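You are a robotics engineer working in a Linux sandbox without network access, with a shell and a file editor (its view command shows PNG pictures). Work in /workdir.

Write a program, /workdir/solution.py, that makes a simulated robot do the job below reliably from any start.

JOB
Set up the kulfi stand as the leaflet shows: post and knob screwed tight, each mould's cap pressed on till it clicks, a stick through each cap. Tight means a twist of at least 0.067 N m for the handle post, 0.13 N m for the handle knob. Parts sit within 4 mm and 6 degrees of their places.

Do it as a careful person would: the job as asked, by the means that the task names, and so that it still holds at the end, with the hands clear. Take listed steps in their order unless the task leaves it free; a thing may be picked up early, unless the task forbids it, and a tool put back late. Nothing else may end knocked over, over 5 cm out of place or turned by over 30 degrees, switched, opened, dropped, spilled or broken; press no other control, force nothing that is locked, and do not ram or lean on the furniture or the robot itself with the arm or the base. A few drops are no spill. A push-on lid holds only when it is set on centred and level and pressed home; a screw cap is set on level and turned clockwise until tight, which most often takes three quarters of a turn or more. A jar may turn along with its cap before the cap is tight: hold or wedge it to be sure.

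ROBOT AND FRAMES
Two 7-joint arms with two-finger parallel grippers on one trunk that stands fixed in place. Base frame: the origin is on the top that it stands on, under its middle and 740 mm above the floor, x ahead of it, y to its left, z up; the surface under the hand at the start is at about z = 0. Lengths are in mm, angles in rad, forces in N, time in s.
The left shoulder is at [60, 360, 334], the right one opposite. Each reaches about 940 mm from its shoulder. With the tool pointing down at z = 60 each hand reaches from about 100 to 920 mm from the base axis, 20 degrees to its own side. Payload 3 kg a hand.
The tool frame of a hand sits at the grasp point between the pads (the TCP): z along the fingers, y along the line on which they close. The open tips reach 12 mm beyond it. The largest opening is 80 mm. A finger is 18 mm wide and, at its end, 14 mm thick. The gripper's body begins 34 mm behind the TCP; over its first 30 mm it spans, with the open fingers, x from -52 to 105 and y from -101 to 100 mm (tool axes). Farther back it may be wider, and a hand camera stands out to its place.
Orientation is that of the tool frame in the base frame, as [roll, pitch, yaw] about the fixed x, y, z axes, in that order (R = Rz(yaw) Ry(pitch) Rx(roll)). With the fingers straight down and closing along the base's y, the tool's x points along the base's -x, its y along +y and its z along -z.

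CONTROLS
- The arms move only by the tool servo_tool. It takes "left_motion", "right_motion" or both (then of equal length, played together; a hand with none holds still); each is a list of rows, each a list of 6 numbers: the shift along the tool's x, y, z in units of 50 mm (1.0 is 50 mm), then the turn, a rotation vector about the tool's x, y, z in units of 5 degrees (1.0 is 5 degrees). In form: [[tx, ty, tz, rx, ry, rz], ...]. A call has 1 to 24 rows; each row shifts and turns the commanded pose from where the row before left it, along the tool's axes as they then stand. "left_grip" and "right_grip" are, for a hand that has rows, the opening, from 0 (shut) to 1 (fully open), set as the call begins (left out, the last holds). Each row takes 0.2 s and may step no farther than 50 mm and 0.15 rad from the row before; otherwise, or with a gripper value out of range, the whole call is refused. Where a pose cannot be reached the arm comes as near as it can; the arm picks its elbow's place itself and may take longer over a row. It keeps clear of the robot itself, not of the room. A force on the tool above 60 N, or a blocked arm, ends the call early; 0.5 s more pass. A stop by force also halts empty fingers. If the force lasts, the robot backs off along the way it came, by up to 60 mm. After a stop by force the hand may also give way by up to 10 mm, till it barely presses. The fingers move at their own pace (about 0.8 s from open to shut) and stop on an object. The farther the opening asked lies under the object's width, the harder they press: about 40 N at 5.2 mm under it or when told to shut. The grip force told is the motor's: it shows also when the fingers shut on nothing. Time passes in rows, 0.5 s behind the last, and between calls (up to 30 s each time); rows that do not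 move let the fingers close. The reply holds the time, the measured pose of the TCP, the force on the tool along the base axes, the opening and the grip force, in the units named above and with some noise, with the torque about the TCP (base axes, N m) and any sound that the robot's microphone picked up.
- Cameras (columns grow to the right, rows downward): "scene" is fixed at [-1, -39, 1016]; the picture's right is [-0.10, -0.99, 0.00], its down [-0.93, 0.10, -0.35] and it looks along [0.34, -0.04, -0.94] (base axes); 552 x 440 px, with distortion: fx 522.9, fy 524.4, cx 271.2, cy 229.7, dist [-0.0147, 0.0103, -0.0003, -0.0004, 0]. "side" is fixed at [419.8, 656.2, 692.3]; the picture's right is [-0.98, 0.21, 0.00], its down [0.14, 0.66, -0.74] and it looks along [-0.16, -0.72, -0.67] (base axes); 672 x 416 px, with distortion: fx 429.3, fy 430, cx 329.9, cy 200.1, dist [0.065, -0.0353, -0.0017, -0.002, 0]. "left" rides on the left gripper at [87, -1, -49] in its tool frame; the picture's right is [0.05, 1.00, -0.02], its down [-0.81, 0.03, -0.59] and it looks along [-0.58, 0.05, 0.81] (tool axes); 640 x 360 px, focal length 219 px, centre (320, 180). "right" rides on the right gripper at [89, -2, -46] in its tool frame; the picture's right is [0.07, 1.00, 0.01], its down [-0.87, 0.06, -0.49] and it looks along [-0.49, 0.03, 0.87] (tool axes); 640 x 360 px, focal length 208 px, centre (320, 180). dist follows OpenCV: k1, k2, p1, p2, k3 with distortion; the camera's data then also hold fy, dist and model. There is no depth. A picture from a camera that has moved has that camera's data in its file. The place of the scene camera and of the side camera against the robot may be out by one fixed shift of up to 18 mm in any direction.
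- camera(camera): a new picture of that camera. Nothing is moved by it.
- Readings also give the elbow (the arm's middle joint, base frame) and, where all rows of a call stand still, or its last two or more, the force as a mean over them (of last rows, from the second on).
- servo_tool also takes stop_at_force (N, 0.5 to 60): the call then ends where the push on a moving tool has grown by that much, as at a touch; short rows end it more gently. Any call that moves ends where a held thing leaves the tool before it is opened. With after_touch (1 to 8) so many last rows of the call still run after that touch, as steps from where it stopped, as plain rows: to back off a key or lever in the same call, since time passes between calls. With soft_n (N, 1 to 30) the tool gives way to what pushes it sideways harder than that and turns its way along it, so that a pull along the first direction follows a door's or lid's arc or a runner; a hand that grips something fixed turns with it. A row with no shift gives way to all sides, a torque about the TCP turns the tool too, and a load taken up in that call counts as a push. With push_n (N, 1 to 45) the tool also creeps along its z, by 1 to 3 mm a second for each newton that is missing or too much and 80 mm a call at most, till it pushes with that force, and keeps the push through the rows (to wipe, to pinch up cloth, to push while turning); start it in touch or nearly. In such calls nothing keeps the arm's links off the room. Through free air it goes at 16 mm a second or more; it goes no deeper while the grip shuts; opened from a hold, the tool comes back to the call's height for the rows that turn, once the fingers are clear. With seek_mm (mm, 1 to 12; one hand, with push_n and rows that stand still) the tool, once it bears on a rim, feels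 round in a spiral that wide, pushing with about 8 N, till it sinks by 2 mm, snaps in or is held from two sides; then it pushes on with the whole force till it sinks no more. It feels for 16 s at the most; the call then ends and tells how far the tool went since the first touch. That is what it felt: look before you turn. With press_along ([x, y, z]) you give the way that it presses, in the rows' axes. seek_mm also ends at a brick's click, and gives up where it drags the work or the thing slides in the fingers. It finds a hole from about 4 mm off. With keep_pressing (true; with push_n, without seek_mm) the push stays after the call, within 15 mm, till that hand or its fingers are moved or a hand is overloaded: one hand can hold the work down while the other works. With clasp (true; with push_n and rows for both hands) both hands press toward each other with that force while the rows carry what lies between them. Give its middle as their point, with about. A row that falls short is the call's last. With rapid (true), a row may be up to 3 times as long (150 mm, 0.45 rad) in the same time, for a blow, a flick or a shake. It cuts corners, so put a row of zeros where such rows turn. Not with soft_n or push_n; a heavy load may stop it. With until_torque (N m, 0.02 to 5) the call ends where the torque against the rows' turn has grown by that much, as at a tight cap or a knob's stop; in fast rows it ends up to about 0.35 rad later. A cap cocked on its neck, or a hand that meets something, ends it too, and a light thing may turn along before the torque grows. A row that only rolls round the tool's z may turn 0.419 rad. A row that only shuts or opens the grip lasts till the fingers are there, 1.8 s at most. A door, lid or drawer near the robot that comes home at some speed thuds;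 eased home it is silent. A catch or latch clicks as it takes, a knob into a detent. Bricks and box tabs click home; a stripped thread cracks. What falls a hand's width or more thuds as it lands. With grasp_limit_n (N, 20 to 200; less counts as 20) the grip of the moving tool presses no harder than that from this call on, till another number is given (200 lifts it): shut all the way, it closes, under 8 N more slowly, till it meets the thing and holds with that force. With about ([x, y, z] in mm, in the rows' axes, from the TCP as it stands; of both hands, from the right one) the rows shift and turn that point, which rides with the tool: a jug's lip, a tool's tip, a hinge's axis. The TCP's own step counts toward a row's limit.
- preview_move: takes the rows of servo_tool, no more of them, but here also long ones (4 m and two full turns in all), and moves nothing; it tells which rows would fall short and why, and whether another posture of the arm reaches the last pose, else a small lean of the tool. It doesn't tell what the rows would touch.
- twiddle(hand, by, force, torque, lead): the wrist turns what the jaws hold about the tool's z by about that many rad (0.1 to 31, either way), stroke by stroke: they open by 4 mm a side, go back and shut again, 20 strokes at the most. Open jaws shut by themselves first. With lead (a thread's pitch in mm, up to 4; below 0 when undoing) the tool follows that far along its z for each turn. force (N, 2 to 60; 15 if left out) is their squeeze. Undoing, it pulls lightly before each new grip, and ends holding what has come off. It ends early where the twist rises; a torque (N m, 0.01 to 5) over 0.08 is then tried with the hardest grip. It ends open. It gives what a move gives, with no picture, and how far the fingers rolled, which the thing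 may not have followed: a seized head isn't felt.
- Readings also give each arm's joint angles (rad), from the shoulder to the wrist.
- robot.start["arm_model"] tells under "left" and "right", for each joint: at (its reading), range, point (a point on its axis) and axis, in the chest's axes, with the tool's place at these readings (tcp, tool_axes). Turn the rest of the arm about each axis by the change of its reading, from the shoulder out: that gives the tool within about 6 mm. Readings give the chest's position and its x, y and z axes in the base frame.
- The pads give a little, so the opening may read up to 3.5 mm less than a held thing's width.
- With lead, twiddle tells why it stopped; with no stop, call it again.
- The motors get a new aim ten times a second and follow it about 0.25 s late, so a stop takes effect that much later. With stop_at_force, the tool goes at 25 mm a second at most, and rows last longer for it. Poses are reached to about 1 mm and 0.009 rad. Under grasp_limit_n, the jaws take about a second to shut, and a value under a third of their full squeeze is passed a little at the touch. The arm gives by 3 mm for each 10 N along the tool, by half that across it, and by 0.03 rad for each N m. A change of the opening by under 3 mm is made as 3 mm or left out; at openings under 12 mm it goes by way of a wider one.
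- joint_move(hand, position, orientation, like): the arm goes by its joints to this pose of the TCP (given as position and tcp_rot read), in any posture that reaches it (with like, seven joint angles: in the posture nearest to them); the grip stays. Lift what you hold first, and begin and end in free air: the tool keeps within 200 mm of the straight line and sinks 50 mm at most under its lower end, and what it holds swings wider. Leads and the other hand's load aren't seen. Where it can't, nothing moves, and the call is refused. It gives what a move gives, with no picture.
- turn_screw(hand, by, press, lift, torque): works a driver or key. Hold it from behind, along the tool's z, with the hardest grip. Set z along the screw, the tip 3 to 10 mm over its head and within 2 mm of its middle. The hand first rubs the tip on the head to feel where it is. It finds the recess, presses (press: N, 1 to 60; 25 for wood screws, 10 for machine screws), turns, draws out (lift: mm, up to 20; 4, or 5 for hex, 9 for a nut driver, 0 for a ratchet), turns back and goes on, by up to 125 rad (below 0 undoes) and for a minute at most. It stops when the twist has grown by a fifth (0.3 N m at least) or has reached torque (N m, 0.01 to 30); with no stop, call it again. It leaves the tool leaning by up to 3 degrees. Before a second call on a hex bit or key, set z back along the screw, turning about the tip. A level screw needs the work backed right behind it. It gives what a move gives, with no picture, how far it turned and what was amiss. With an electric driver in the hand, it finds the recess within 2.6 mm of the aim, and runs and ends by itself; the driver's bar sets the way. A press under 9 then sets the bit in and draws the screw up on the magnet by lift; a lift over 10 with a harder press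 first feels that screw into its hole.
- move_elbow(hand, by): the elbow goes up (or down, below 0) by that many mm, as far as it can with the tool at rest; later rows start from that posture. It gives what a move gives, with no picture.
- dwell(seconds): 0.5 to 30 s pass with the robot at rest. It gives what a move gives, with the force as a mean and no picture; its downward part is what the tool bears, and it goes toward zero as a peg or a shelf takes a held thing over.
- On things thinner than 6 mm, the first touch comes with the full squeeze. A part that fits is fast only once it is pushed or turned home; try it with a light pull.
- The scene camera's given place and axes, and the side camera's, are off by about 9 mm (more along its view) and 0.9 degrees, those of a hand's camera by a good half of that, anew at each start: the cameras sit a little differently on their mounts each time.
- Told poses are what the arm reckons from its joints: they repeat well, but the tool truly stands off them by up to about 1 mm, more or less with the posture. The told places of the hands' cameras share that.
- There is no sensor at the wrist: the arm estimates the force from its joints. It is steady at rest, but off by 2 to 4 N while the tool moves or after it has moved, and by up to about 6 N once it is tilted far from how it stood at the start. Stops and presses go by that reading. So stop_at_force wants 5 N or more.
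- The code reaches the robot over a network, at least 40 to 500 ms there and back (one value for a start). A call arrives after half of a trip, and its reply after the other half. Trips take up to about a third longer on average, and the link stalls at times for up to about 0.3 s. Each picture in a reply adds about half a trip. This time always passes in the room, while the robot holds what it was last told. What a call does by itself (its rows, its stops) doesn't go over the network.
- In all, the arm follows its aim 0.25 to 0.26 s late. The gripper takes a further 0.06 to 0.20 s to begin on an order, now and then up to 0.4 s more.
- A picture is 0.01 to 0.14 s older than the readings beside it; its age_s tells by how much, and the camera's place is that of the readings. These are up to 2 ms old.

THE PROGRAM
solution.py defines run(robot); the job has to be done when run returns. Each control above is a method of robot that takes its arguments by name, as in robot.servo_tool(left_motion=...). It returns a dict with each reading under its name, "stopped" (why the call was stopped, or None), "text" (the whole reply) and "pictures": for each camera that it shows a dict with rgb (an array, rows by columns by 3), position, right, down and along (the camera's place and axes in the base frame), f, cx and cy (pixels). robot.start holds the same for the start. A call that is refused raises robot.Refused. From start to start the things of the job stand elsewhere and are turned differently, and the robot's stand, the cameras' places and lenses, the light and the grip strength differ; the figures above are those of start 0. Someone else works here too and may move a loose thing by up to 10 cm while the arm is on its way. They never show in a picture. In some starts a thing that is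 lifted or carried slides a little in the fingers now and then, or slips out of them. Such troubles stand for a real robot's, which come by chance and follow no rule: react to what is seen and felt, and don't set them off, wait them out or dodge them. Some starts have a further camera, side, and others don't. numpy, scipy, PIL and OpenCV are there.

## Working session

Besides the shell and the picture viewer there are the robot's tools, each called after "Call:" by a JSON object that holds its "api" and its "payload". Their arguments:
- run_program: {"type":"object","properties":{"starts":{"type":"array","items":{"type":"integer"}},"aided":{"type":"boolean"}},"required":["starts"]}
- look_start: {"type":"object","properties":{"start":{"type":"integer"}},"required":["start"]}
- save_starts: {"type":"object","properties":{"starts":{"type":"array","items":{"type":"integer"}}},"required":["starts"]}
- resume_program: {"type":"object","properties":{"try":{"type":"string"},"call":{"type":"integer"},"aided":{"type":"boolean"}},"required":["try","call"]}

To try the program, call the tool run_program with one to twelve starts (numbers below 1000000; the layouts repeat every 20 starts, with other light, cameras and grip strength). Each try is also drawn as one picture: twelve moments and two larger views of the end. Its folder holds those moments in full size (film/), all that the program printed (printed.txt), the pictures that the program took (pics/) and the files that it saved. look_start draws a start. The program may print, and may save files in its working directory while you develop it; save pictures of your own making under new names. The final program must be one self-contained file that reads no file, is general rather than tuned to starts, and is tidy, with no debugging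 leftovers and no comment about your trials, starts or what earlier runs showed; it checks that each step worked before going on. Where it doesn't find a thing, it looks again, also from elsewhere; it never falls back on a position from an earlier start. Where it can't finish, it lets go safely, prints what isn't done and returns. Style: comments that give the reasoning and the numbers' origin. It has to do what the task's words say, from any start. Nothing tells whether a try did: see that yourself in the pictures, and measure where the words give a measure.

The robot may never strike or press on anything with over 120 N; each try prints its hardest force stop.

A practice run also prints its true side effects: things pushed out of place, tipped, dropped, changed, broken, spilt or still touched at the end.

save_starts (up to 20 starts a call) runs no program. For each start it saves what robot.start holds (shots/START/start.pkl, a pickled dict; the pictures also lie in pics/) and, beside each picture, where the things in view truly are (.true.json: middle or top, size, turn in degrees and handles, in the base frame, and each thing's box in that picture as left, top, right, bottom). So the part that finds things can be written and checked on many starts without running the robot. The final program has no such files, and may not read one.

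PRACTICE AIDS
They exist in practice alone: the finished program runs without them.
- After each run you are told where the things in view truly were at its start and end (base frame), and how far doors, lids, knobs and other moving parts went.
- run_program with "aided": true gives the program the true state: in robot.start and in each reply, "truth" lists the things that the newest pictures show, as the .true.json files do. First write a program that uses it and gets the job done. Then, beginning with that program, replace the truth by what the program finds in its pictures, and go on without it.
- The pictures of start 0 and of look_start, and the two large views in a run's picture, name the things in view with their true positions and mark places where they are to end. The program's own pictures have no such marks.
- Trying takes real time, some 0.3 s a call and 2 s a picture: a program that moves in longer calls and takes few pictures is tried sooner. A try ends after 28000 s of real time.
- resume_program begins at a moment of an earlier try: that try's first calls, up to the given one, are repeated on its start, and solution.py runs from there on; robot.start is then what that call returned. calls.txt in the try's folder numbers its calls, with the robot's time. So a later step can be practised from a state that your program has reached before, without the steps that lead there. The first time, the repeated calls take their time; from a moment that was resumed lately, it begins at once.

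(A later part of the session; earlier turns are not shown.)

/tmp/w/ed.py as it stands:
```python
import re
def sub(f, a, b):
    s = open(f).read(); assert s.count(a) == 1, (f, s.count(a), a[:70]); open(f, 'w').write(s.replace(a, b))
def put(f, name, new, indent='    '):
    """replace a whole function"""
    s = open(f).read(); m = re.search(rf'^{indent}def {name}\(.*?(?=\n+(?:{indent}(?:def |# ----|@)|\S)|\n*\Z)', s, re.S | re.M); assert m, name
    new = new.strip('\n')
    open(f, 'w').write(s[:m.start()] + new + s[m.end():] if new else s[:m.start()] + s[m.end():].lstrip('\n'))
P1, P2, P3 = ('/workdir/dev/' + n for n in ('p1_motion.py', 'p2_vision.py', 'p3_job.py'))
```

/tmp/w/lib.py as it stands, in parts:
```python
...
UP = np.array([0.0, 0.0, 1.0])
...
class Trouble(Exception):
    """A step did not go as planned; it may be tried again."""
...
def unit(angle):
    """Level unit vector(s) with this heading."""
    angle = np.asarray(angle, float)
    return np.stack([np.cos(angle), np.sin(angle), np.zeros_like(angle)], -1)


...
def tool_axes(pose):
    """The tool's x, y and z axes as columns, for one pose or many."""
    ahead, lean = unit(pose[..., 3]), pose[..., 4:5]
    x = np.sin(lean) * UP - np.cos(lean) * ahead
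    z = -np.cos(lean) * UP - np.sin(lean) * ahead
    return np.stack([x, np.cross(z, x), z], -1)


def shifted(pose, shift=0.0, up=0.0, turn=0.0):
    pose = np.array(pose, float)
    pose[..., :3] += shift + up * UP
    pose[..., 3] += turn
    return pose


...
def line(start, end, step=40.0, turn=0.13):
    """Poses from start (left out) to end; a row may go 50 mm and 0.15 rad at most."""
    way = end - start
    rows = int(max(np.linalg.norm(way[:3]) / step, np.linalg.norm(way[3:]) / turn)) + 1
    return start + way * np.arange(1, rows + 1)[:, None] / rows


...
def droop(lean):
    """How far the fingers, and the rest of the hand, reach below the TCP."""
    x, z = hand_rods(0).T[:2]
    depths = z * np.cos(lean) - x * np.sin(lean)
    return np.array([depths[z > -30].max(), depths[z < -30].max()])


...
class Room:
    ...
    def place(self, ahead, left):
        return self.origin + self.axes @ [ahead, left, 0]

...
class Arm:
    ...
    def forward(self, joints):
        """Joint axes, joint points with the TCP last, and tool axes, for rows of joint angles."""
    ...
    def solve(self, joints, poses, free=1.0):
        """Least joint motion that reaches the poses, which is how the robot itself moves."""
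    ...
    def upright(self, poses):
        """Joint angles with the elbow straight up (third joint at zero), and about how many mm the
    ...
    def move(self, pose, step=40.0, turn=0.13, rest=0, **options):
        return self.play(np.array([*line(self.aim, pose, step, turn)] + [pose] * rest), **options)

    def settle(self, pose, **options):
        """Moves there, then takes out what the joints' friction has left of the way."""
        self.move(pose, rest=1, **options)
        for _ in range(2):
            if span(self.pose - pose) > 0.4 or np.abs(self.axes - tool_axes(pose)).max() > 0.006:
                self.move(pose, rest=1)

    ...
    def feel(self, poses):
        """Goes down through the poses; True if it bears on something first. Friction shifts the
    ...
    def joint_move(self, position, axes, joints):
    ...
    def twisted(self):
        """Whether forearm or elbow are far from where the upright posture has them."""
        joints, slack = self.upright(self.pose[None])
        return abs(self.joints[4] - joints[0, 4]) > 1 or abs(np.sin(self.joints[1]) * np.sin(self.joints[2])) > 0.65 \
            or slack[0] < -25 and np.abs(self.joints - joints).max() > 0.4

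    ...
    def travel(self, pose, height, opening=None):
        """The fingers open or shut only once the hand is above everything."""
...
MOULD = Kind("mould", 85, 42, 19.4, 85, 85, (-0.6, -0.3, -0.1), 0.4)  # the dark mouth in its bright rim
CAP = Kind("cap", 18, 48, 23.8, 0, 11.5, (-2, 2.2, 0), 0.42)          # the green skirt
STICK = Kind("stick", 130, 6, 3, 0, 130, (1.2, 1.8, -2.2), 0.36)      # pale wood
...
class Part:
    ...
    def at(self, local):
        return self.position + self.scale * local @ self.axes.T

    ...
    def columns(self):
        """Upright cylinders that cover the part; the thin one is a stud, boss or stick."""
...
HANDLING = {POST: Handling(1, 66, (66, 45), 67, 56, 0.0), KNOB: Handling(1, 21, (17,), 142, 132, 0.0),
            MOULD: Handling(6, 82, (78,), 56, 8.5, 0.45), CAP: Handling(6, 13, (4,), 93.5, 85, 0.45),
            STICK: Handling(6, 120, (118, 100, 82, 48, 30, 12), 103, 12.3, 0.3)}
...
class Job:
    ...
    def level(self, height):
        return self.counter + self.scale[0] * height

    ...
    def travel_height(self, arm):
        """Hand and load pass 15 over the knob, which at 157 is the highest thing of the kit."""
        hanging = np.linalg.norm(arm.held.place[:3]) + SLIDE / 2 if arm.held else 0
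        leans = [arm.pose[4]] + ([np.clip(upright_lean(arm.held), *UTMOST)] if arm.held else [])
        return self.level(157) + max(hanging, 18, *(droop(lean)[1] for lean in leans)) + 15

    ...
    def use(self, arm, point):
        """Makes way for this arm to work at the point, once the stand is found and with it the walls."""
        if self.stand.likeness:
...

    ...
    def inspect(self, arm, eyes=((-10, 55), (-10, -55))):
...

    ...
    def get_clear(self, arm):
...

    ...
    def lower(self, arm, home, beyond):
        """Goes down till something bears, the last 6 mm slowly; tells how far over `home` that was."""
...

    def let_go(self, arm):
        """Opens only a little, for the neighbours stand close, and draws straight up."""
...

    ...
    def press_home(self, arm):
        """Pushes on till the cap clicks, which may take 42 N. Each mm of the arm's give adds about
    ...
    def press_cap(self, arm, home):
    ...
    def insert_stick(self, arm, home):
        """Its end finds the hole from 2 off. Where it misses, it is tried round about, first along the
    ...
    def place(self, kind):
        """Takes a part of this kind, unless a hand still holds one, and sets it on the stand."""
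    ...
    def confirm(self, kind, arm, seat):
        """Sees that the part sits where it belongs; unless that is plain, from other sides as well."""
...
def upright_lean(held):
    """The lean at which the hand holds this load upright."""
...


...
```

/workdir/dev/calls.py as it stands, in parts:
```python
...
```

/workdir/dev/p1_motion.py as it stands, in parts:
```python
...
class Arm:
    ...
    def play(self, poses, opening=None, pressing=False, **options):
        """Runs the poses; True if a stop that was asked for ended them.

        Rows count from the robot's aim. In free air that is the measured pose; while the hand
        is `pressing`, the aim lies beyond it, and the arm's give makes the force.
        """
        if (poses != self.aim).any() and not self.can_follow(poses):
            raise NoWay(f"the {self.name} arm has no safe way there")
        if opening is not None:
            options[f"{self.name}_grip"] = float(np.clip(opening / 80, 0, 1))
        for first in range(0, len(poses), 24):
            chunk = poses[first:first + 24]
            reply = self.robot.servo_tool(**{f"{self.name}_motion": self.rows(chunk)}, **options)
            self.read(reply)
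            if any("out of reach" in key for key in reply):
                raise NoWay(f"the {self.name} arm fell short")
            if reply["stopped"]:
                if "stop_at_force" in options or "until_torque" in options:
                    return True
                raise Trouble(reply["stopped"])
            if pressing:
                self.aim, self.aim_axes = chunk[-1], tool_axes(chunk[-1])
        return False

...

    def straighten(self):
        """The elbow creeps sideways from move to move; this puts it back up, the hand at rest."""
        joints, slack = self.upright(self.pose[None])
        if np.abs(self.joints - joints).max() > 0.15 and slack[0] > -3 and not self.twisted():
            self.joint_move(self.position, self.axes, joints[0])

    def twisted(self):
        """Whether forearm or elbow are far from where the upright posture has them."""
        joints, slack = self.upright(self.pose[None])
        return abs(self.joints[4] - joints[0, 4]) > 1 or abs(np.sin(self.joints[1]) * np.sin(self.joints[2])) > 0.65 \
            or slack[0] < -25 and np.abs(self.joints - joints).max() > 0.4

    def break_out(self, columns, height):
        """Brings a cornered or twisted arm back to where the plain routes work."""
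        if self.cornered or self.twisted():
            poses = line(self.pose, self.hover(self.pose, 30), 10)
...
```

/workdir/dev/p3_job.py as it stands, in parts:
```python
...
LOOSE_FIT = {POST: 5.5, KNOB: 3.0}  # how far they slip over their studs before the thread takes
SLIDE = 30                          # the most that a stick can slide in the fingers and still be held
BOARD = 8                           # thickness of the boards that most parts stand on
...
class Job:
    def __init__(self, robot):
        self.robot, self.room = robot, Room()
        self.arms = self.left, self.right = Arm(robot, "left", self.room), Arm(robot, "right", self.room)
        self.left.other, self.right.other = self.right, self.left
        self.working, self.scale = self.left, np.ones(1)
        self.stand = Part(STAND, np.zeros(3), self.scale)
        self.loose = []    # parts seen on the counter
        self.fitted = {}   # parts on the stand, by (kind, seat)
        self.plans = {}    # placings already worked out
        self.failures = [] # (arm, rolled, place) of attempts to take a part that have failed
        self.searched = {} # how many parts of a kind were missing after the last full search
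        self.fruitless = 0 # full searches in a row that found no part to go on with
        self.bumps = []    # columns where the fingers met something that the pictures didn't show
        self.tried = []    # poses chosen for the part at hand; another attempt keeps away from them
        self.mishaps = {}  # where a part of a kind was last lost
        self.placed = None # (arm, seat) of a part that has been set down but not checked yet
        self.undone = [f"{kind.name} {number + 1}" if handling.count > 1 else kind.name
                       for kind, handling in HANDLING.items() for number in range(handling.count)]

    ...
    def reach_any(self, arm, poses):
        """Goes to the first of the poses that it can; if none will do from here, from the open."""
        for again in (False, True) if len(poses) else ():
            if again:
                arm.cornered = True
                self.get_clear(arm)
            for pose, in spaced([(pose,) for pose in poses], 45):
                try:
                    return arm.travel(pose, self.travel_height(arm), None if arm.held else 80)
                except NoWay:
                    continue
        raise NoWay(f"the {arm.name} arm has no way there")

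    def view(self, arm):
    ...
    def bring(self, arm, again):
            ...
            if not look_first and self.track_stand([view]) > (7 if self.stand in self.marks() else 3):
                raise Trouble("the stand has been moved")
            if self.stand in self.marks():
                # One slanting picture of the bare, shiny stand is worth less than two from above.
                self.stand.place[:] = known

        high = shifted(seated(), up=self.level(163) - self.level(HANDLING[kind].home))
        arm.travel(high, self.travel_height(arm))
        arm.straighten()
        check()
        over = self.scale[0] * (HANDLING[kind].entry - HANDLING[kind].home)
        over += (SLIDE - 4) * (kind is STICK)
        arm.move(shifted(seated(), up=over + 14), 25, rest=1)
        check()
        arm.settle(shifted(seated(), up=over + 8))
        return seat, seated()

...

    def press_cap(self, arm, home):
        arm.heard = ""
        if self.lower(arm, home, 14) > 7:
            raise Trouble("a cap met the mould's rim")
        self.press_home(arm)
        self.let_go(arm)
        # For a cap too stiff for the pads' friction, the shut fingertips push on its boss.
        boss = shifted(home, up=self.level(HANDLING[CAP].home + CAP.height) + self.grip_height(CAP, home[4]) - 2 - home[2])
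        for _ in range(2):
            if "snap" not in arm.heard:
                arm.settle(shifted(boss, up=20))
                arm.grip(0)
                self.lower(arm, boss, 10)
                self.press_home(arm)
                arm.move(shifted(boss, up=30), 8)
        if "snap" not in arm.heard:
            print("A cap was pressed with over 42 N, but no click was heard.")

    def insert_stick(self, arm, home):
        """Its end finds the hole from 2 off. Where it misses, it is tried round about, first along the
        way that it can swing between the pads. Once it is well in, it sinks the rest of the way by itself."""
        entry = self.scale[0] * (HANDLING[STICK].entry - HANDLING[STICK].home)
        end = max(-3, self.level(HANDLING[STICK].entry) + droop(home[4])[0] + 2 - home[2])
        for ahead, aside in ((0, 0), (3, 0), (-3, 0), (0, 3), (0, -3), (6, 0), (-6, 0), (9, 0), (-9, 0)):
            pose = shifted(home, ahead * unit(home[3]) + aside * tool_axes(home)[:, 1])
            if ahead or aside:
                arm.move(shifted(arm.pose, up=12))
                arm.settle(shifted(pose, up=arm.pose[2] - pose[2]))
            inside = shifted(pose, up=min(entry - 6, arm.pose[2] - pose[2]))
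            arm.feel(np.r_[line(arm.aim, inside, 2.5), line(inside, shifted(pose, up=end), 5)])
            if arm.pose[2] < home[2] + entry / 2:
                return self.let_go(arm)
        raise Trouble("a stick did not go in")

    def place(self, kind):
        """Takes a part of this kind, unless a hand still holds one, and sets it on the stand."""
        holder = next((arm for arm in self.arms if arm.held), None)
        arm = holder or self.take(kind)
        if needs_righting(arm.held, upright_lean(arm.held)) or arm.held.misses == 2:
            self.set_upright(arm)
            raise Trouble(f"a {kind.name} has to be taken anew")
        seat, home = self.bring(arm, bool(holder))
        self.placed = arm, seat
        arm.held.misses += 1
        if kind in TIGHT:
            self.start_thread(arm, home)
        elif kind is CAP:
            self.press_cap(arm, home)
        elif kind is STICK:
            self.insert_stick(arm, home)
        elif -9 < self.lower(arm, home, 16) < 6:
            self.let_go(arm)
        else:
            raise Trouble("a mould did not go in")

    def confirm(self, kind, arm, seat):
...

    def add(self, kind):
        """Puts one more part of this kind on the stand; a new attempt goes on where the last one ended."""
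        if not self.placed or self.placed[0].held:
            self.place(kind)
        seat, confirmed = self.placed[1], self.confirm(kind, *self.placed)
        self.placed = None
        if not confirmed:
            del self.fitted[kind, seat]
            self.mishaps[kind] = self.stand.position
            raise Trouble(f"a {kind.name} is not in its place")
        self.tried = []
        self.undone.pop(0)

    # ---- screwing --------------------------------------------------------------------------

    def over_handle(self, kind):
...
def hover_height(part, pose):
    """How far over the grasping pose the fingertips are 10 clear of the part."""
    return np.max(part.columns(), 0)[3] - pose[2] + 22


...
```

```bash
cd /workdir; cat > /tmp/w/e1.py <<'E'
from ed import *
put(P1,'straighten','''
    def straighten(self):
        """The elbow creeps sideways from move to move; this puts it back up. The joints go straight
        from aim to aim, so the hand only stays put if these lie close together."""
        joints, slack = self.upright(self.pose[None])
        off = np.abs(self.joints - joints).max()
        if off > 0.15 and slack[0] > -3 and not self.twisted():
            steps = np.linspace(self.joints, joints[0], int(off / 0.45) + 2)
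            steps = self.solve(steps, np.tile(self.pose, (len(steps), 1)))[0]
            position, axes = self.position, self.axes
            if np.abs(self.forward((steps[1:] + steps[:-1]) / 2)[1][:, 7] - position).max() > 10:
                self.cornered = True
            else:
                all(self.joint_move(position, axes, step) for step in steps[1:])
''')
sub(P1,'''                if "stop_at_force" in options or "until_torque" in options:
''','''                if {"stop_at_force", "until_torque"} & set(options) and "left the tool" not in reply["stopped"]:
''')
put(P3,'insert_stick','''
    def insert(self, arm, home):
        """Lowers a mould or stick into its hole; where it meets the rim, it is tried round about.
        Once it is half way in, it sinks the rest of the way by itself."""
        kind = arm.held.kind
        entry = self.scale[0] * (HANDLING[kind].entry - HANDLING[kind].home)
        end = max(-3, self.level(HANDLING[kind].entry) + droop(home[4])[0] + 2 - home[2])
        for ahead, aside in PROBES[kind]:
            pose = shifted(home, ahead * unit(home[3]) + aside * tool_axes(home)[:, 1])
            if ahead or aside:
                arm.move(shifted(arm.pose, up=12))
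                arm.settle(shifted(pose, up=arm.pose[2] - pose[2]))
            inside = shifted(pose, up=min(entry - 6, arm.pose[2] - pose[2]))
            deep = shifted(pose if kind is STICK else home, up=end)
            arm.feel(np.r_[line(arm.aim, inside, 2.5), line(inside, deep, 5)])
            if arm.pose[2] < home[2] + entry / 2:
                return self.let_go(arm)
        raise Trouble(f"a {kind.name} did not go in")
''')
sub(P3,'''        elif kind is STICK:
            self.insert_stick(arm, home)
        elif -9 < self.lower(arm, home, 16) < 6:
            self.let_go(arm)
        else:
            raise Trouble("a mould did not go in")
''','''        else:
            self.insert(arm, home)
''')
sub(P3,'''SLIDE = 30 ''','''# Where to try a hole, as (ahead, aside) of the aim. A stick finds it from 2 off, and can swing
# between the pads. A mould taken from the side lies flat on one pad, which puts its foot 10 aside.
PROBES = {STICK: ((0, 0), (3, 0), (-3, 0), (0, 3), (0, -3), (6, 0), (-6, 0), (9, 0), (-9, 0)),
          MOULD: ((0, 0), (0, 9), (0, -9), (9, 0), (-9, 0))}
SLIDE = 30 ''')
sub(P3,'''        self.get_clear(arm)
        self.use(arm, self.stand.position)
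        # A hand that leans far sees too little of the stand as it comes down, so it looks first.
        look_first = again or not -0.25 < upright_lean(part) < 0.75
        if look_first:
            self.inspect(arm)
''','''        self.get_clear(arm)
        # A hand that leans far sees too little of the stand as it comes down, so it looks first;
        # a mould that is held from the side would hide it even then.
        look_first = again or part.fallen or not -0.25 < upright_lean(part) < 0.75
        if look_first:
            self.inspect(arm.other if part.fallen and kind is MOULD else arm)
        self.use(arm, self.stand.position)
''')
sub(P3,'''    """How far over the grasping pose the fingertips are 10 clear of the part."""
    return np.max(part.columns(), 0)[3] - pose[2] + 22''','''    """How far over the grasping pose the fingertips are 10 clear of the part, and of any sockets
    that it may have fallen between."""
    return np.max(part.columns(), 0)[3] - pose[2] + 22 + part.fallen * max(36 - part.width, 0)''')
E
cd /tmp/w && python3 e1.py && cd /workdir && dev/build; grep -n "left the tool" -r runs/04*/log.txt | grep -v "TROUBLE left the tool" | grep "stopped:" | cut -c1-120 | head -40
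```

```text
1931 /tmp/w/lib.py
runs/042_start25/log.txt:82:[338 514s]    stopped: stopped in row 8 (left hand): the held thing left the tool; the comma
runs/043_start149/log.txt:110:[579 865s]    stopped: stopped in row 5 (left hand): the held thing left the tool; the com
runs/043_start150/log.txt:260:[1059 1607s]    stopped: stopped in row 11 (right hand): the held thing left the tool; the
runs/046_start50/log.txt:213:[780 1097s]    stopped: stopped in row 4 (left hand): the held thing left the tool; the com
runs/046_start50/log.txt:262:[890 1257s]    stopped: stopped in row 4 (left hand): the held thing left the tool; the com
runs/047_start149/log.txt:127:[534 807s]    stopped: stopped in row 3 (left hand): the held thing left the tool; the com
runs/047_start149/log.txt:334:[1080 1540s]    stopped: stopped in row 3 (right hand): the held thing left the tool; the 
runs/047_start149/log.txt:370:[1185 1677s]    stopped: stopped in row 10 (right hand): the held thing left the tool; the
runs/047_start149/log.txt:386:[1226 1740s]    stopped: stopped in row 1 (right hand): the held thing left the tool; the 
runs/047_start149/log.txt:453:[1403 1988s]    stopped: stopped in row 15 (left hand): the held thing left the tool; the 
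runs/047_start150/log.txt:27:[165 268s]    stopped: stopped in row 6 (left hand): the held thing left the tool; the comm
runs/047_start150/log.txt:178:[696 1189s]    stopped: stopped in row 7 (left hand): the held thing left the tool; the co
runs/047_start57/log.txt:111:[472 686s]    stopped: stopped in row 4 (left hand): the held thing left the tool; the comm
runs/047_start61/log.txt:107:[554 919s]    stopped: stopped in row 1 (left hand): the held thing left the tool; the comm
runs/047_start65/log.txt:512:[1514 2658s]    stopped: stopped in row 4 (right hand): the held thing left the tool; the c
```

```bash
cd /workdir; grep -n "def insert\|PROBES\|left the tool\|def straighten" dev/p*.py; grep -c _HOOKS solution.py; grep -c "def dropping" solution.py
```

```text
dev/p1_motion.py:445:                if {"stop_at_force", "until_torque"} & set(options) and "left the tool" not in reply["stopped"]:
dev/p1_motion.py:498:    def straighten(self):
dev/p3_job.py:17:PROBES = {STICK: ((0, 0), (3, 0), (-3, 0), (0, 3), (0, -3), (6, 0), (-6, 0), (9, 0), (-9, 0)),
dev/p3_job.py:715:    def insert(self, arm, home):
dev/p3_job.py:721:        for ahead, aside in PROBES[kind]:
2
0
```

```bash
cd /workdir; cat > /tmp/w/e2.py <<'E'
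from ed import *
put(P3,'press_cap','''
    def set_cap(self, arm, home):
        if self.lower(arm, home, 14) > 7:
            raise Trouble("a cap met the mould's rim")
        self.press_home(arm)
        self.let_go(arm)

    def click_cap(self, arm, cap, home):
        """A cap that was too stiff for the pads' friction, or slid out of them, hasn't clicked yet;
        the shut fingertips then push on its boss."""
        boss = np.array([*cap.at(CAP.height * UP) + droop(home[4])[0] * UP, *home[3:]])
        for _ in range(2):
            if "snap" not in arm.heard:
                arm.travel(shifted(boss, up=30), self.travel_height(arm), 0)
                arm.settle(shifted(boss, up=20))
                self.lower(arm, boss, 10)
                self.press_home(arm)
                arm.move(shifted(boss, up=30), 8)
        if "snap" not in arm.heard:
            print("A cap was pressed with over 42 N, but no click was heard.")
''')
sub(P3,'self.press_cap(arm, home)','self.set_cap(arm, home)')
sub(P3,'''        self.placed = arm, seat
''','''        self.placed, arm.heard = (arm, seat, home), ""
''')
sub(P3,'# (arm, seat) of a part that has been set down','# (arm, seat, pose) of a part that has been set down')
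put(P3,'add','''
    def add(self, kind):
        """Puts one more part of this kind on the stand; a new attempt goes on where the last one ended."""
        if not self.placed or self.placed[0].held:
            self.place(kind)
        arm, seat, home = self.placed
        if not self.confirm(kind, arm, seat):
            del self.fitted[kind, seat]
            self.mishaps[kind], self.placed = self.stand.position, None
            raise Trouble(f"a {kind.name} is not in its place")
        if kind is CAP:
            self.click_cap(arm, self.fitted[kind, seat], home)
        self.tried, self.placed = [], None
        self.undone.pop(0)
''')
E
cd /tmp/w && python3 e2.py && cd /workdir && dev/build
```

```text
1934 /tmp/w/lib.py
```

Call:
{"api": "run_program", "payload": {"starts": [1000,1001,1002,1003,1004,1005,1006,1007,1008,1009]}}

```text
start 1000: the program ran to its end; ended at 1745 s after 1388 calls; force stops 0; side effects: none; picture: runs/048_start1000/film.png
truly, at the start (base frame, mm): kulfi stand middle [300.0, -29.0, 31.0], turned -86.0 degrees; kulfi mould middle [320.0, 325.0, 47.0], turned 138.0 degrees; kulfi stick middle [452.0, -174.0, 68.0], turned 102.0 degrees; kulfi mould middle [460.0, 16.0, 40.0], turned -74.0 degrees; kulfi stick middle [460.0, -211.0, 68.0], turned 102.0 degrees; kulfi mould middle [458.0, 138.0, 47.0], turned -24.0 degrees; kulfi stick middle [467.0, -247.0, 68.0], turned 102.0 degrees; kulfi mould middle [458.0, 328.0, 47.0], turned -30.0 degrees; kulfi stick middle [475.0, -284.0, 68.0], turned 102.0 degrees; kulfi mould middle [384.0, 246.0, 47.0], turned -11.0 degrees; kulfi stick middle [482.0, -320.0, 68.0], turned 102.0 degrees; kulfi mould middle [384.0, 182.0, 47.0], turned 55.0 degrees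; kulfi stick middle [490.0, -357.0, 68.0], turned 102.0 degrees; handle post middle [253.0, 177.0, 48.0], turned -124.0 degrees; handle knob middle [99.0, 233.0, 12.0], turned 136.0 degrees; kulfi mould cap middle [168.0, -275.0, 8.0], turned 97.0 degrees
truly, at the end (base frame, mm): kulfi stand middle [297.0, -28.0, 31.0], turned -112.0 degrees; kulfi mould middle [333.0, -72.0, 47.0], turned 98.0 degrees; kulfi stick middle [262.0, 17.0, 72.0], turned 135.0 degrees; kulfi mould middle [240.0, -36.0, 47.0], turned -159.0 degrees; kulfi stick middle [276.0, -80.0, 72.0], turned 9.0 degrees; kulfi mould middle [262.0, 17.0, 47.0], turned -152.0 degrees; kulfi stick middle [354.0, -21.0, 72.0], turned 137.0 degrees; kulfi mould middle [276.0, -81.0, 47.0], turned -89.0 degrees; kulfi stick middle [240.0, -36.0, 72.0], turned -104.0 degrees; kulfi mould middle [319.0, 26.0, 47.0], turned 49.0 degrees; kulfi stick middle [333.0, -73.0, 72.0], turned 90.0 degrees; kulfi mould middle [355.0, -20.0, 47.0], turned 41.0 degrees; kulfi stick middle [319.0, 26.0, 72.0], turned 157.0 degrees; handle post middle [297.0, -28.0, 93.0], turned -13.0 degrees; handle knob middle [297.0, -28.0, 134.0], turned -175.0 degrees; kulfi mould cap middle [262.0, 17.0, 87.0], turned 156.0 degrees
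Setback: stopped in row 5 (left hand): the held thing left the tool; the commanded pose is now the measured one
Setback: a mould is not in its place

start 1001: the program ran to its end; ended at 2140 s after 1500 calls; force stops 0; side effects: none; picture: runs/048_start1001/film.png
truly, at the start (base frame, mm): kulfi stand middle [318.0, -63.0, 26.0], turned -90.0 degrees; kulfi mould middle [359.0, 256.0, 45.0], turned 59.0 degrees; kulfi stick middle [465.0, -222.0, 69.0], turned 90.0 degrees; kulfi mould middle [352.0, 164.0, 45.0], turned 120.0 degrees; kulfi stick middle [465.0, -265.0, 69.0], turned 90.0 degrees; kulfi mould middle [343.0, 105.0, 45.0], turned -156.0 degrees; kulfi stick middle [465.0, -307.0, 69.0], turned 90.0 degrees; kulfi mould middle [501.0, 67.0, 45.0], turned 107.0 degrees; kulfi stick middle [465.0, -350.0, 69.0], turned 90.0 degrees; kulfi mould middle [446.0, 244.0, 45.0], turned -3.0 degrees; kulfi stick middle [442.0, -399.0, 69.0], turned -12.0 degrees; kulfi mould middle [484.0, -73.0, 36.0], turned -171.0 degrees; kulfi stick middle [444.0, -424.0, 69.0], turned -27.0 degrees; handle post middle [246.0, 183.0, 45.0], turned -136.0 degrees; handle knob middle [122.0, 139.0, 4.0], turned 153.0 degrees; kulfi mould cap middle [280.0, -216.0, 9.0], turned 61.0 degrees
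truly, at the end (base frame, mm): kulfi stand middle [320.0, -62.0, 26.0], turned -111.0 degrees; kulfi mould middle [345.0, -1.0, 45.0], turned 104.0 degrees; kulfi stick middle [278.0, -11.0, 73.0], turned 149.0 degrees; kulfi mould middle [278.0, -12.0, 45.0], turned -51.0 degrees; kulfi stick middle [362.0, -113.0, 73.0], turned 53.0 degrees; kulfi mould middle [386.0, -53.0, 45.0], turned -163.0 degrees; kulfi stick middle [256.0, -73.0, 73.0], turned -180.0 degrees; kulfi mould middle [256.0, -73.0, 45.0], turned 24.0 degrees; kulfi stick middle [345.0, -1.0, 73.0], turned 142.0 degrees; kulfi mould middle [298.0, -124.0, 45.0], turned -53.0 degrees; kulfi stick middle [299.0, -124.0, 73.0], turned 15.0 degrees; kulfi mould middle [361.0, -113.0, 45.0], turned -118.0 degrees; kulfi stick middle [386.0, -52.0, 73.0], turned 30.0 degrees; handle post middle [320.0, -62.0, 97.0], turned 148.0 degrees; handle knob middle [320.0, -62.0, 144.0], turned 17.0 degrees; kulfi mould cap middle [256.0, -73.0, 90.0], turned -116.0 degrees
Setback: the right arm fell short

start 1002: the program ran to its end; ended at 1615 s after 1251 calls; force stops 0; side effects: none; picture: runs/048_start1002/film.png
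truly, at the start (base frame, mm): kulfi stand middle [286.0, 14.0, 33.0], turned -86.0 degrees; kulfi mould middle [285.0, 402.0, 51.0], turned 137.0 degrees; kulfi stick middle [444.0, -141.0, 74.0], turned 94.0 degrees; kulfi mould middle [334.0, 303.0, 51.0], turned 119.0 degrees; kulfi stick middle [447.0, -182.0, 74.0], turned 94.0 degrees; kulfi mould middle [294.0, 215.0, 51.0], turned 150.0 degrees; kulfi stick middle [450.0, -224.0, 74.0], turned 94.0 degrees; kulfi mould middle [437.0, 239.0, 51.0], turned -162.0 degrees; kulfi stick middle [453.0, -266.0, 74.0], turned 94.0 degrees; kulfi mould middle [399.0, 314.0, 51.0], turned 174.0 degrees; kulfi stick middle [455.0, -307.0, 74.0], turned 94.0 degrees; kulfi mould middle [356.0, 219.0, 51.0], turned -32.0 degrees; kulfi stick middle [458.0, -349.0, 74.0], turned 94.0 degrees; handle post middle [198.0, 257.0, 51.0], turned -137.0 degrees; handle knob middle [167.0, 233.0, 19.0], turned 135.0 degrees; kulfi mould cap middle [274.0, -169.0, 16.0], turned -49.0 degrees
truly, at the end (base frame, mm): kulfi stand middle [286.0, 16.0, 33.0], turned -115.0 degrees; kulfi mould middle [314.0, 74.0, 51.0], turned 138.0 degrees; kulfi stick middle [314.0, 75.0, 78.0], turned 128.0 degrees; kulfi mould middle [222.0, 10.0, 51.0], turned 14.0 degrees; kulfi stick middle [249.0, 69.0, 78.0], turned 113.0 degrees; kulfi mould middle [322.0, -36.0, 51.0], turned 52.0 degrees; kulfi stick middle [322.0, -37.0, 78.0], turned 45.0 degrees; kulfi mould middle [258.0, -41.0, 51.0], turned 154.0 degrees; kulfi stick middle [222.0, 11.0, 78.0], turned -120.0 degrees; kulfi mould middle [249.0, 70.0, 51.0], turned 24.0 degrees; kulfi stick middle [258.0, -41.0, 78.0], turned -15.0 degrees; kulfi mould middle [350.0, 21.0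, 51.0], turned -63.0 degrees; kulfi stick middle [349.0, 21.0, 78.0], turned 153.0 degrees; handle post middle [286.0, 16.0, 101.0], turned -32.0 degrees; handle knob middle [286.0, 16.0, 148.0], turned -45.0 degrees; kulfi mould cap middle [314.0, 74.0, 95.0], turned 17.0 degrees

start 1003: the program ran to its end; ended at 1885 s after 1259 calls; force stops 0; side effects: none; picture: runs/048_start1003/film.png
truly, at the start (base frame, mm): kulfi stand middle [285.0, -160.0, 30.0], turned -96.0 degrees; kulfi mould middle [337.0, 195.0, 48.0], turned 80.0 degrees; kulfi stick middle [445.0, -333.0, 72.0], turned 84.0 degrees; kulfi mould middle [386.0, 109.0, 48.0], turned -118.0 degrees; kulfi stick middle [440.0, -376.0, 72.0], turned 84.0 degrees; kulfi mould middle [366.0, -22.0, 48.0], turned -111.0 degrees; kulfi stick middle [436.0, -418.0, 72.0], turned 84.0 degrees; kulfi mould middle [407.0, 182.0, 48.0], turned 136.0 degrees; kulfi stick middle [432.0, -460.0, 72.0], turned 84.0 degrees; kulfi mould middle [470.0, 65.0, 48.0], turned 132.0 degrees; kulfi stick middle [428.0, -503.0, 72.0], turned 84.0 degrees; kulfi mould middle [451.0, -133.0, 39.0], turned -150.0 degrees; kulfi stick middle [423.0, -545.0, 72.0], turned 84.0 degrees; handle post middle [247.0, 43.0, 49.0], turned 14.0 degrees; handle knob middle [287.0, 156.0, 16.0], turned 76.0 degrees; kulfi mould cap middle [234.0, -362.0, 12.0], turned -10.0 degrees
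truly, at the end (base frame, mm): kulfi stand middle [286.0, -159.0, 30.0], turned -117.0 degrees; kulfi mould middle [321.0, -214.0, 48.0], turned 34.0 degrees; kulfi stick middle [316.0, -100.0, 76.0], turned 120.0 degrees; kulfi mould middle [219.0, -162.0, 48.0], turned 38.0 degrees; kulfi stick middle [320.0, -214.0, 76.0], turned 45.0 degrees; kulfi mould middle [351.0, -156.0, 48.0], turned -111.0 degrees; kulfi stick middle [255.0, -217.0, 76.0], turned 88.0 degrees; kulfi mould middle [249.0, -103.0, 48.0], turned -52.0 degrees; kulfi stick middle [249.0, -102.0, 76.0], turned -158.0 degrees; kulfi mould middle [316.0, -101.0, 48.0], turned 170.0 degrees; kulfi stick middle [351.0, -156.0, 76.0], turned 172.0 degrees; kulfi mould middle [254.0, -217.0, 48.0], turned 151.0 degrees; kulfi stick middle [218.0, -162.0, 76.0], turned -145.0 degrees; handle post middle [286.0, -159.0, 100.0], turned -135.0 degrees; handle knob middle [286.0, -159.0, 147.0], turned -29.0 degrees; kulfi mould cap middle [219.0, -162.0, 93.0], turned 116.0 degrees

start 1004: the program ran to its end; ended at 2169 s after 1441 calls; force stops 0; side effects: none; picture: runs/048_start1004/film.png
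truly, at the start (base frame, mm): kulfi stand middle [285.0, 110.0, 32.0], turned -88.0 degrees; kulfi mould middle [318.0, 508.0, 50.0], turned 167.0 degrees; kulfi stick middle [453.0, -45.0, 74.0], turned 90.0 degrees; kulfi mould middle [371.0, 325.0, 50.0], turned 135.0 degrees; kulfi stick middle [453.0, -87.0, 74.0], turned 90.0 degrees; kulfi mould middle [437.0, 240.0, 50.0], turned 26.0 degrees; kulfi stick middle [453.0, -128.0, 74.0], turned 90.0 degrees; kulfi mould middle [317.0, 418.0, 50.0], turned -23.0 degrees; kulfi stick middle [454.0, -170.0, 74.0], turned 90.0 degrees; kulfi mould middle [408.0, 381.0, 50.0], turned -150.0 degrees; kulfi stick middle [454.0, -212.0, 74.0], turned 90.0 degrees; kulfi mould middle [424.0, 144.0, 42.0], turned 25.0 degrees; kulfi stick middle [454.0, -254.0, 74.0], turned 90.0 degrees; handle post middle [206.0, 325.0, 51.0], turned 89.0 degrees; handle knob middle [167.0, 301.0, 19.0], turned -124.0 degrees; kulfi mould cap middle [58.0, -98.0, 7.0], turned 118.0 degrees
truly, at the end (base frame, mm): kulfi stand middle [285.0, 111.0, 32.0], turned -88.0 degrees; kulfi mould middle [341.0, 81.0, 50.0], turned 38.0 degrees; kulfi stick middle [340.0, 145.0, 78.0], turned 112.0 degrees; kulfi mould middle [282.0, 175.0, 50.0], turned 151.0 degrees; kulfi stick middle [231.0, 75.0, 78.0], turned 45.0 degrees; kulfi mould middle [340.0, 145.0, 50.0], turned 22.0 degrees; kulfi stick middle [282.0, 175.0, 78.0], turned 128.0 degrees; kulfi mould middle [288.0, 45.0, 50.0], turned -91.0 degrees; kulfi stick middle [288.0, 45.0, 78.0], turned 23.0 degrees; kulfi mould middle [231.0, 76.0, 50.0], turned 122.0 degrees; kulfi stick middle [227.0, 141.0, 78.0], turned 142.0 degrees; kulfi mould middle [228.0, 140.0, 50.0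], turned -80.0 degrees; kulfi stick middle [342.0, 81.0, 78.0], turned 75.0 degrees; handle post middle [285.0, 111.0, 101.0], turned -170.0 degrees; handle knob middle [285.0, 111.0, 148.0], turned 134.0 degrees; kulfi mould cap middle [282.0, 175.0, 95.0], turned -166.0 degrees
Setback: the left hand can't get at a knob that way
Setback: the right hand can't get at a knob that way
Setback: the left hand can't get at a knob that way
Setback: stopped in row 8 (right hand): the arm was blocked (hand on something outside); the commanded pose is now the measured one
Setback: stopped in row 10 (right hand): the arm was blocked (hand on something outside); the commanded pose is now the measured one
Setback: the right hand can't get at a cap that way
Setback: a cap is no longer where it was
Setback: a cap is no longer where it was
Setback: the stand has been moved

start 1005: the program ran to its end; ended at 2020 s after 1201 calls; force stops 0; side effects: none; picture: runs/048_start1005/film.png
truly, at the start (base frame, mm): kulfi stand middle [312.0, -74.0, 31.0], turned -90.0 degrees; kulfi mould middle [348.0, 298.0, 49.0], turned 63.0 degrees; kulfi stick middle [465.0, -245.0, 72.0], turned 89.0 degrees; kulfi mould middle [374.0, 185.0, 49.0], turned 86.0 degrees; kulfi stick middle [464.0, -287.0, 72.0], turned 89.0 degrees; kulfi mould middle [322.0, 106.0, 49.0], turned 131.0 degrees; kulfi stick middle [463.0, -328.0, 72.0], turned 89.0 degrees; kulfi mould middle [463.0, 269.0, 49.0], turned 83.0 degrees; kulfi stick middle [463.0, -369.0, 72.0], turned 89.0 degrees; kulfi mould middle [470.0, 14.0, 41.0], turned -137.0 degrees; kulfi stick middle [462.0, -411.0, 72.0], turned 89.0 degrees; kulfi mould middle [389.0, 128.0, 49.0], turned -55.0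 degrees; kulfi stick middle [461.0, -452.0, 72.0], turned 89.0 degrees; handle post middle [227.0, 147.0, 49.0], turned -140.0 degrees; handle knob middle [239.0, 248.0, 18.0], turned 130.0 degrees; kulfi mould cap middle [236.0, -313.0, 14.0], turned -137.0 degrees
truly, at the end (base frame, mm): kulfi stand middle [313.0, -74.0, 31.0], turned -93.0 degrees; kulfi mould middle [256.0, -104.0, 49.0], turned -20.0 degrees; kulfi stick middle [370.0, -45.0, 76.0], turned 120.0 degrees; kulfi mould middle [260.0, -40.0, 49.0], turned -26.0 degrees; kulfi stick middle [310.0, -138.0, 76.0], turned 7.0 degrees; kulfi mould middle [316.0, -10.0, 49.0], turned -175.0 degrees; kulfi stick middle [316.0, -10.0, 76.0], turned -52.0 degrees; kulfi mould middle [310.0, -138.0, 49.0], turned 38.0 degrees; kulfi stick middle [257.0, -104.0, 76.0], turned -165.0 degrees; kulfi mould middle [370.0, -45.0, 49.0], turned -131.0 degrees; kulfi stick middle [259.0, -40.0, 76.0], turned 164.0 degrees; kulfi mould middle [365.0, -110.0, 49.0], turned -123.0 degrees; kulfi stick middle [366.0, -109.0, 76.0], turned 127.0 degrees; handle post middle [313.0, -74.0, 99.0], turned 38.0 degrees; handle knob middle [313.0, -74.0, 145.0], turned -152.0 degrees; kulfi mould cap middle [260.0, -40.0, 93.0], turned -4.0 degrees
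Setback: stopped in row 4 (right hand): the held thing left the tool; the commanded pose is now the measured one

start 1006: the program ran to its end; ended at 1876 s after 1574 calls; force stops 0; side effects: none; picture: runs/048_start1006/film.png
truly, at the start (base frame, mm): kulfi stand middle [285.0, 164.0, 22.0], turned -81.0 degrees; kulfi mould middle [244.0, 452.0, 38.0], turned 150.0 degrees; kulfi stick middle [434.0, 3.0, 59.0], turned 100.0 degrees; kulfi mould middle [409.0, 333.0, 38.0], turned -82.0 degrees; kulfi stick middle [441.0, -34.0, 59.0], turned 100.0 degrees; kulfi mould middle [407.0, 224.0, 30.0], turned 106.0 degrees; kulfi stick middle [447.0, -71.0, 59.0], turned 100.0 degrees; kulfi mould middle [341.0, 521.0, 38.0], turned -139.0 degrees; kulfi stick middle [454.0, -108.0, 59.0], turned 100.0 degrees; kulfi mould middle [319.0, 412.0, 38.0], turned -114.0 degrees; kulfi stick middle [460.0, -145.0, 59.0], turned 100.0 degrees; kulfi mould middle [351.0, 322.0, 38.0], turned 152.0 degrees; kulfi stick middle [467.0, -182.0, 59.0], turned 100.0 degrees; handle post middle [188.0, 349.0, 38.0], turned 112.0 degrees; handle knob middle [91.0, 466.0, 2.0], turned -72.0 degrees; kulfi mould cap middle [123.0, -88.0, -1.0], turned -139.0 degrees
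truly, at the end (base frame, mm): kulfi stand middle [283.0, 166.0, 22.0], turned 28.0 degrees; kulfi mould middle [334.0, 193.0, 38.0], turned -164.0 degrees; kulfi stick middle [233.0, 196.0, 63.0], turned 144.0 degrees; kulfi mould middle [280.0, 108.0, 38.0], turned 119.0 degrees; kulfi stick middle [334.0, 194.0, 63.0], turned 96.0 degrees; kulfi mould middle [233.0, 197.0, 38.0], turned -12.0 degrees; kulfi stick middle [280.0, 109.0, 63.0], turned 21.0 degrees; kulfi mould middle [332.0, 135.0, 38.0], turned -177.0 degrees; kulfi stick middle [284.0, 225.0, 63.0], turned 143.0 degrees; kulfi mould middle [284.0, 224.0, 38.0], turned -9.0 degrees; kulfi stick middle [332.0, 135.0, 63.0], turned 89.0 degrees; kulfi mould middle [232.0, 139.0, 38.0], turned -42.0 degrees; kulfi stick middle [233.0, 139.0, 63.0], turned -158.0 degrees; handle post middle [283.0, 166.0, 83.0], turned 45.0 degrees; handle knob middle [283.0, 166.0, 125.0], turned -55.0 degrees; kulfi mould cap middle [332.0, 135.0, 78.0], turned -122.0 degrees
Setback: no free seat was within reach
Setback: no free seat was within reach
Setback: a cap is no longer where it was
Setback: a cap is no longer where it was

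start 1007: the program ran to its end; ended at 1771 s after 1256 calls; force stops 0; side effects: none; picture: runs/048_start1007/film.png
truly, at the start (base frame, mm): kulfi stand middle [319.0, -58.0, 29.0], turned -88.0 degrees; kulfi mould middle [348.0, 213.0, 46.0], turned 142.0 degrees; kulfi stick middle [462.0, -219.0, 68.0], turned 94.0 degrees; kulfi mould middle [466.0, -38.0, 38.0], turned -88.0 degrees; kulfi stick middle [465.0, -258.0, 68.0], turned 94.0 degrees; kulfi mould middle [368.0, 111.0, 46.0], turned 48.0 degrees; kulfi stick middle [467.0, -298.0, 68.0], turned 94.0 degrees; kulfi mould middle [422.0, 281.0, 46.0], turned -118.0 degrees; kulfi stick middle [470.0, -337.0, 68.0], turned 94.0 degrees; kulfi mould middle [425.0, 191.0, 46.0], turned -24.0 degrees; kulfi stick middle [473.0, -377.0, 68.0], turned 94.0 degrees; kulfi mould middle [428.0, 102.0, 46.0], turned 86.0 degrees; kulfi stick middle [476.0, -417.0, 68.0], turned 94.0 degrees; handle post middle [251.0, 126.0, 46.0], turned 111.0 degrees; handle knob middle [97.0, 147.0, 8.0], turned -21.0 degrees; kulfi mould cap middle [303.0, -303.0, 13.0], turned 8.0 degrees
truly, at the end (base frame, mm): kulfi stand middle [318.0, -58.0, 29.0], turned -115.0 degrees; kulfi mould middle [282.0, -8.0, 46.0], turned -67.0 degrees; kulfi stick middle [282.0, -7.0, 72.0], turned 143.0 degrees; kulfi mould middle [352.0, -108.0, 46.0], turned -28.0 degrees; kulfi stick middle [291.0, -113.0, 72.0], turned -15.0 degrees; kulfi mould middle [257.0, -63.0, 46.0], turned -34.0 degrees; kulfi stick middle [379.0, -52.0, 72.0], turned 129.0 degrees; kulfi mould middle [343.0, -1.0, 46.0], turned -89.0 degrees; kulfi stick middle [256.0, -63.0, 72.0], turned -98.0 degrees; kulfi mould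 middle [291.0, -113.0, 46.0], turned -69.0 degrees; kulfi stick middle [351.0, -108.0, 72.0], turned 69.0 degrees; kulfi mould middle [380.0, -52.0, 46.0], turned 79.0 degrees; kulfi stick middle [343.0, 0.0, 72.0], turned 158.0 degrees; handle post middle [318.0, -58.0, 94.0], turned -11.0 degrees; handle knob middle [318.0, -58.0, 138.0], turned -86.0 degrees; kulfi mould cap middle [343.0, -1.0, 88.0], turned -11.0 degrees

start 1008: the program ran to its end; ended at 268 s after 155 calls; force stops 0; side effects: none; picture: runs/048_start1008/film.png
truly, at the start (base frame, mm): kulfi stand middle [247.0, -119.0, 27.0], turned -76.0 degrees; kulfi mould middle [186.0, 242.0, 45.0], turned -134.0 degrees; kulfi stick middle [425.0, -242.0, 67.0], turned 104.0 degrees; kulfi mould middle [255.0, 85.0, 45.0], turned -103.0 degrees; kulfi stick middle [435.0, -281.0, 67.0], turned 104.0 degrees; kulfi mould middle [369.0, -40.0, 36.0], turned -22.0 degrees; kulfi stick middle [445.0, -321.0, 67.0], turned 104.0 degrees; kulfi mould middle [322.0, 291.0, 45.0], turned 112.0 degrees; kulfi stick middle [455.0, -360.0, 67.0], turned 104.0 degrees; kulfi mould middle [273.0, 31.0, 45.0], turned 20.0 degrees; kulfi stick middle [465.0, -400.0, 67.0], turned 104.0 degrees; kulfi mould middle [394.0, -113.0, 36.0], turned -71.0 degrees; kulfi stick middle [475.0, -439.0, 67.0], turned 104.0 degrees; handle post middle [129.0, 87.0, 45.0], turned -99.0 degrees; handle knob middle [34.0, 106.0, 6.0], turned -27.0 degrees; kulfi mould cap middle [223.0, -370.0, 10.0], turned 139.0 degrees
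truly, at the end (base frame, mm): kulfi stand middle [247.0, -119.0, 27.0], turned -76.0 degrees; kulfi mould middle [186.0, 242.0, 45.0], turned -134.0 degrees; kulfi stick middle [425.0, -242.0, 67.0], turned 104.0 degrees; kulfi mould middle [255.0, 85.0, 45.0], turned -103.0 degrees; kulfi stick middle [435.0, -281.0, 67.0], turned 104.0 degrees; kulfi mould middle [369.0, -40.0, 36.0], turned -22.0 degrees; kulfi stick middle [445.0, -321.0, 67.0], turned 104.0 degrees; kulfi mould middle [322.0, 291.0, 45.0], turned 112.0 degrees; kulfi stick middle [455.0, -360.0, 67.0], turned 104.0 degrees; kulfi mould middle [273.0, 31.0, 45.0], turned 20.0 degrees; kulfi stick middle [465.0, -400.0, 67.0], turned 104.0 degrees; kulfi mould middle [394.0, -113.0, 36.0], turned -71.0 degrees; kulfi stick middle [475.0, -439.0, 67.0], turned 104.0 degrees; handle post middle [129.0, 87.0, 45.0], turned -99.0 degrees; handle knob middle [34.0, 106.0, 6.0], turned -27.0 degrees; kulfi mould cap middle [223.0, -370.0, 10.0], turned 139.0 degrees
Setback: row 1 steps farther than a row can; nothing moved
Setback: row 1 steps farther than a row can; nothing moved
Setback: row 1 steps farther than a row can; nothing moved
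Setback: row 1 steps farther than a row can; nothing moved
Setback: row 1 steps farther than a row can; nothing moved
Setback: row 1 steps farther than a row can; nothing moved
Setback: row 1 steps farther than a row can; nothing moved
Setback: row 1 steps farther than a row can; nothing moved
Setback: row 1 steps farther than a row can; nothing moved
Setback: row 1 steps farther than a row can; nothing moved
Not done: post, knob, mould 1, mould 2, mould 3, mould 4, mould 5, mould 6, cap 1, cap 2, cap 3, cap 4, cap 5, cap 6, stick 1, stick 2, stick 3, stick 4, stick 5, stick 6
Setback: row 1 steps farther than a row can; nothing moved
Setback: row 1 steps farther than a row can; nothing moved

start 1009: the program ran to its end; ended at 1894 s after 1351 calls; force stops 0; side effects: none; picture: runs/048_start1009/film.png
truly, at the start (base frame, mm): kulfi stand middle [266.0, 68.0, 31.0], turned -98.0 degrees; kulfi mould middle [330.0, 419.0, 47.0], turned 74.0 degrees; kulfi stick middle [401.0, -98.0, 69.0], turned 88.0 degrees; kulfi mould middle [325.0, 331.0, 47.0], turned 59.0 degrees; kulfi stick middle [400.0, -137.0, 69.0], turned 88.0 degrees; kulfi mould middle [321.0, 243.0, 47.0], turned -104.0 degrees; kulfi stick middle [398.0, -176.0, 69.0], turned 88.0 degrees; kulfi mould middle [413.0, 200.0, 47.0], turned -75.0 degrees; kulfi stick middle [397.0, -215.0, 69.0], turned 88.0 degrees; kulfi mould middle [395.0, 425.0, 47.0], turned 47.0 degrees; kulfi stick middle [396.0, -255.0, 69.0], turned 88.0 degrees; kulfi mould middle [413.0, 49.0, 39.0], turned -80.0 degrees; kulfi stick middle [395.0, -294.0, 69.0], turned 88.0 degrees; handle post middle [234.0, 313.0, 48.0], turned -104.0 degrees; handle knob middle [285.0, 292.0, 18.0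], turned 116.0 degrees; kulfi mould cap middle [80.0, -96.0, 6.0], turned 16.0 degrees
truly, at the end (base frame, mm): kulfi stand middle [267.0, 68.0, 31.0], turned -165.0 degrees; kulfi mould middle [282.0, 126.0, 47.0], turned 81.0 degrees; kulfi stick middle [282.0, 126.0, 73.0], turned 150.0 degrees; kulfi mould middle [310.0, 26.0, 47.0], turned -52.0 degrees; kulfi stick middle [326.0, 84.0, 73.0], turned 116.0 degrees; kulfi mould middle [224.0, 111.0, 47.0], turned 124.0 degrees; kulfi stick middle [224.0, 112.0, 73.0], turned 120.0 degrees; kulfi mould middle [253.0, 9.0, 47.0], turned -113.0 degrees; kulfi stick middle [310.0, 25.0, 73.0], turned 60.0 degrees; kulfi mould middle [326.0, 84.0, 47.0], turned 3.0 degrees; kulfi stick middle [253.0, 8.0, 73.0], turned -4.0 degrees; kulfi mould middle [209.0, 52.0, 47.0], turned 9.0 degrees; kulfi stick middle [209.0, 52.0, 73.0], turned -109.0 degrees; handle post middle [267.0, 68.0, 95.0], turned -108.0 degrees; handle knob middle [267.0, 68.0, 139.0], turned -23.0 degrees; kulfi mould cap middle [224.0, 111.0, 89.0], turned 92.0 degrees
Setback: the right hand can't get at a cap that way
```

```bash
cd /workdir; tail -32 runs/048_start1008/log.txt | cut -c1-230 | head -22; python3 dev/calls.py 048_start1008 140 155 q | cut -c1-200
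```

```text
[123 249s] > recover
[124 251s]    joints off left [-297.1   172.9   622.     -2.38   -1.09] [ 0.55  1.14  2.69  2.45 -1.36  1.2   1.11] [ 0.45  0.95  2.82  2.46 -1.52  1.42  0.53]
[125 251s] REFUSED servo_tool row 1 steps farther than a row can; nothing moved
[125 251s] > recover
[126 253s]    joints off left [-297.1   172.9   622.     -2.38   -1.09] [ 0.55  1.14  2.69  2.45 -1.36  1.2   1.11] [ 0.45  0.95  2.82  2.46 -1.52  1.42  0.53]
[127 253s] REFUSED servo_tool row 1 steps farther than a row can; nothing moved
[127 253s] > recover
[128 254s]    joints off left [-297.1   172.9   622.     -2.38   -1.09] [ 0.55  1.14  2.69  2.45 -1.36  1.2   1.11] [ 0.45  0.95  2.82  2.46 -1.52  1.42  0.53]
[129 254s] REFUSED servo_tool row 1 steps farther than a row can; nothing moved
[129 254s] > recover
[130 256s]    joints off left [-297.1   172.9   622.     -2.38   -1.09] [ 0.55  1.14  2.69  2.45 -1.36  1.2   1.11] [ 0.45  0.95  2.82  2.46 -1.52  1.42  0.53]
[131 256s] REFUSED servo_tool row 1 steps farther than a row can; nothing moved
[131 256s] > recover
[132 258s]    joints off left [-297.1   172.9   622.     -2.38   -1.09] [ 0.55  1.14  2.69  2.45 -1.36  1.2   1.11] [ 0.45  0.95  2.82  2.46 -1.52  1.42  0.53]
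[133 258s] REFUSED servo_tool row 1 steps farther than a row can; nothing moved
[133 258s] > recover
[134 260s]    joints off left [-297.1   172.9   622.     -2.38   -1.09] [ 0.55  1.14  2.69  2.45 -1.36  1.2   1.11] [ 0.45  0.95  2.82  2.46 -1.52  1.42  0.53]
[135 260s] REFUSED servo_tool row 1 steps farther than a row can; nothing moved
[135 260s] > recover
[136 262s]    joints off left [-297.1   172.9   622.     -2.38   -1.09] [ 0.55  1.14  2.69  2.45 -1.36  1.2   1.11] [ 0.45  0.95  2.82  2.46 -1.52  1.42  0.53]
[137 262s] REFUSED servo_tool row 1 steps farther than a row can; nothing moved
[137 262s] > recover
140 servo l 3 p [-297.1, 172.9, 622.0] F [-1.6, -0.7, -1.1] o 79.9 0.0 q [ 0.45  0.95  2.82  2.46 -1.52  1.42  0.53]  
141 preview 
142 servo l 3 p [-297.1, 172.9, 622.0] F [-1.7, -0.7, -1.2] o 79.9 0.1 q [ 0.45  0.95  2.82  2.46 -1.52  1.42  0.53]  
143 preview 
```

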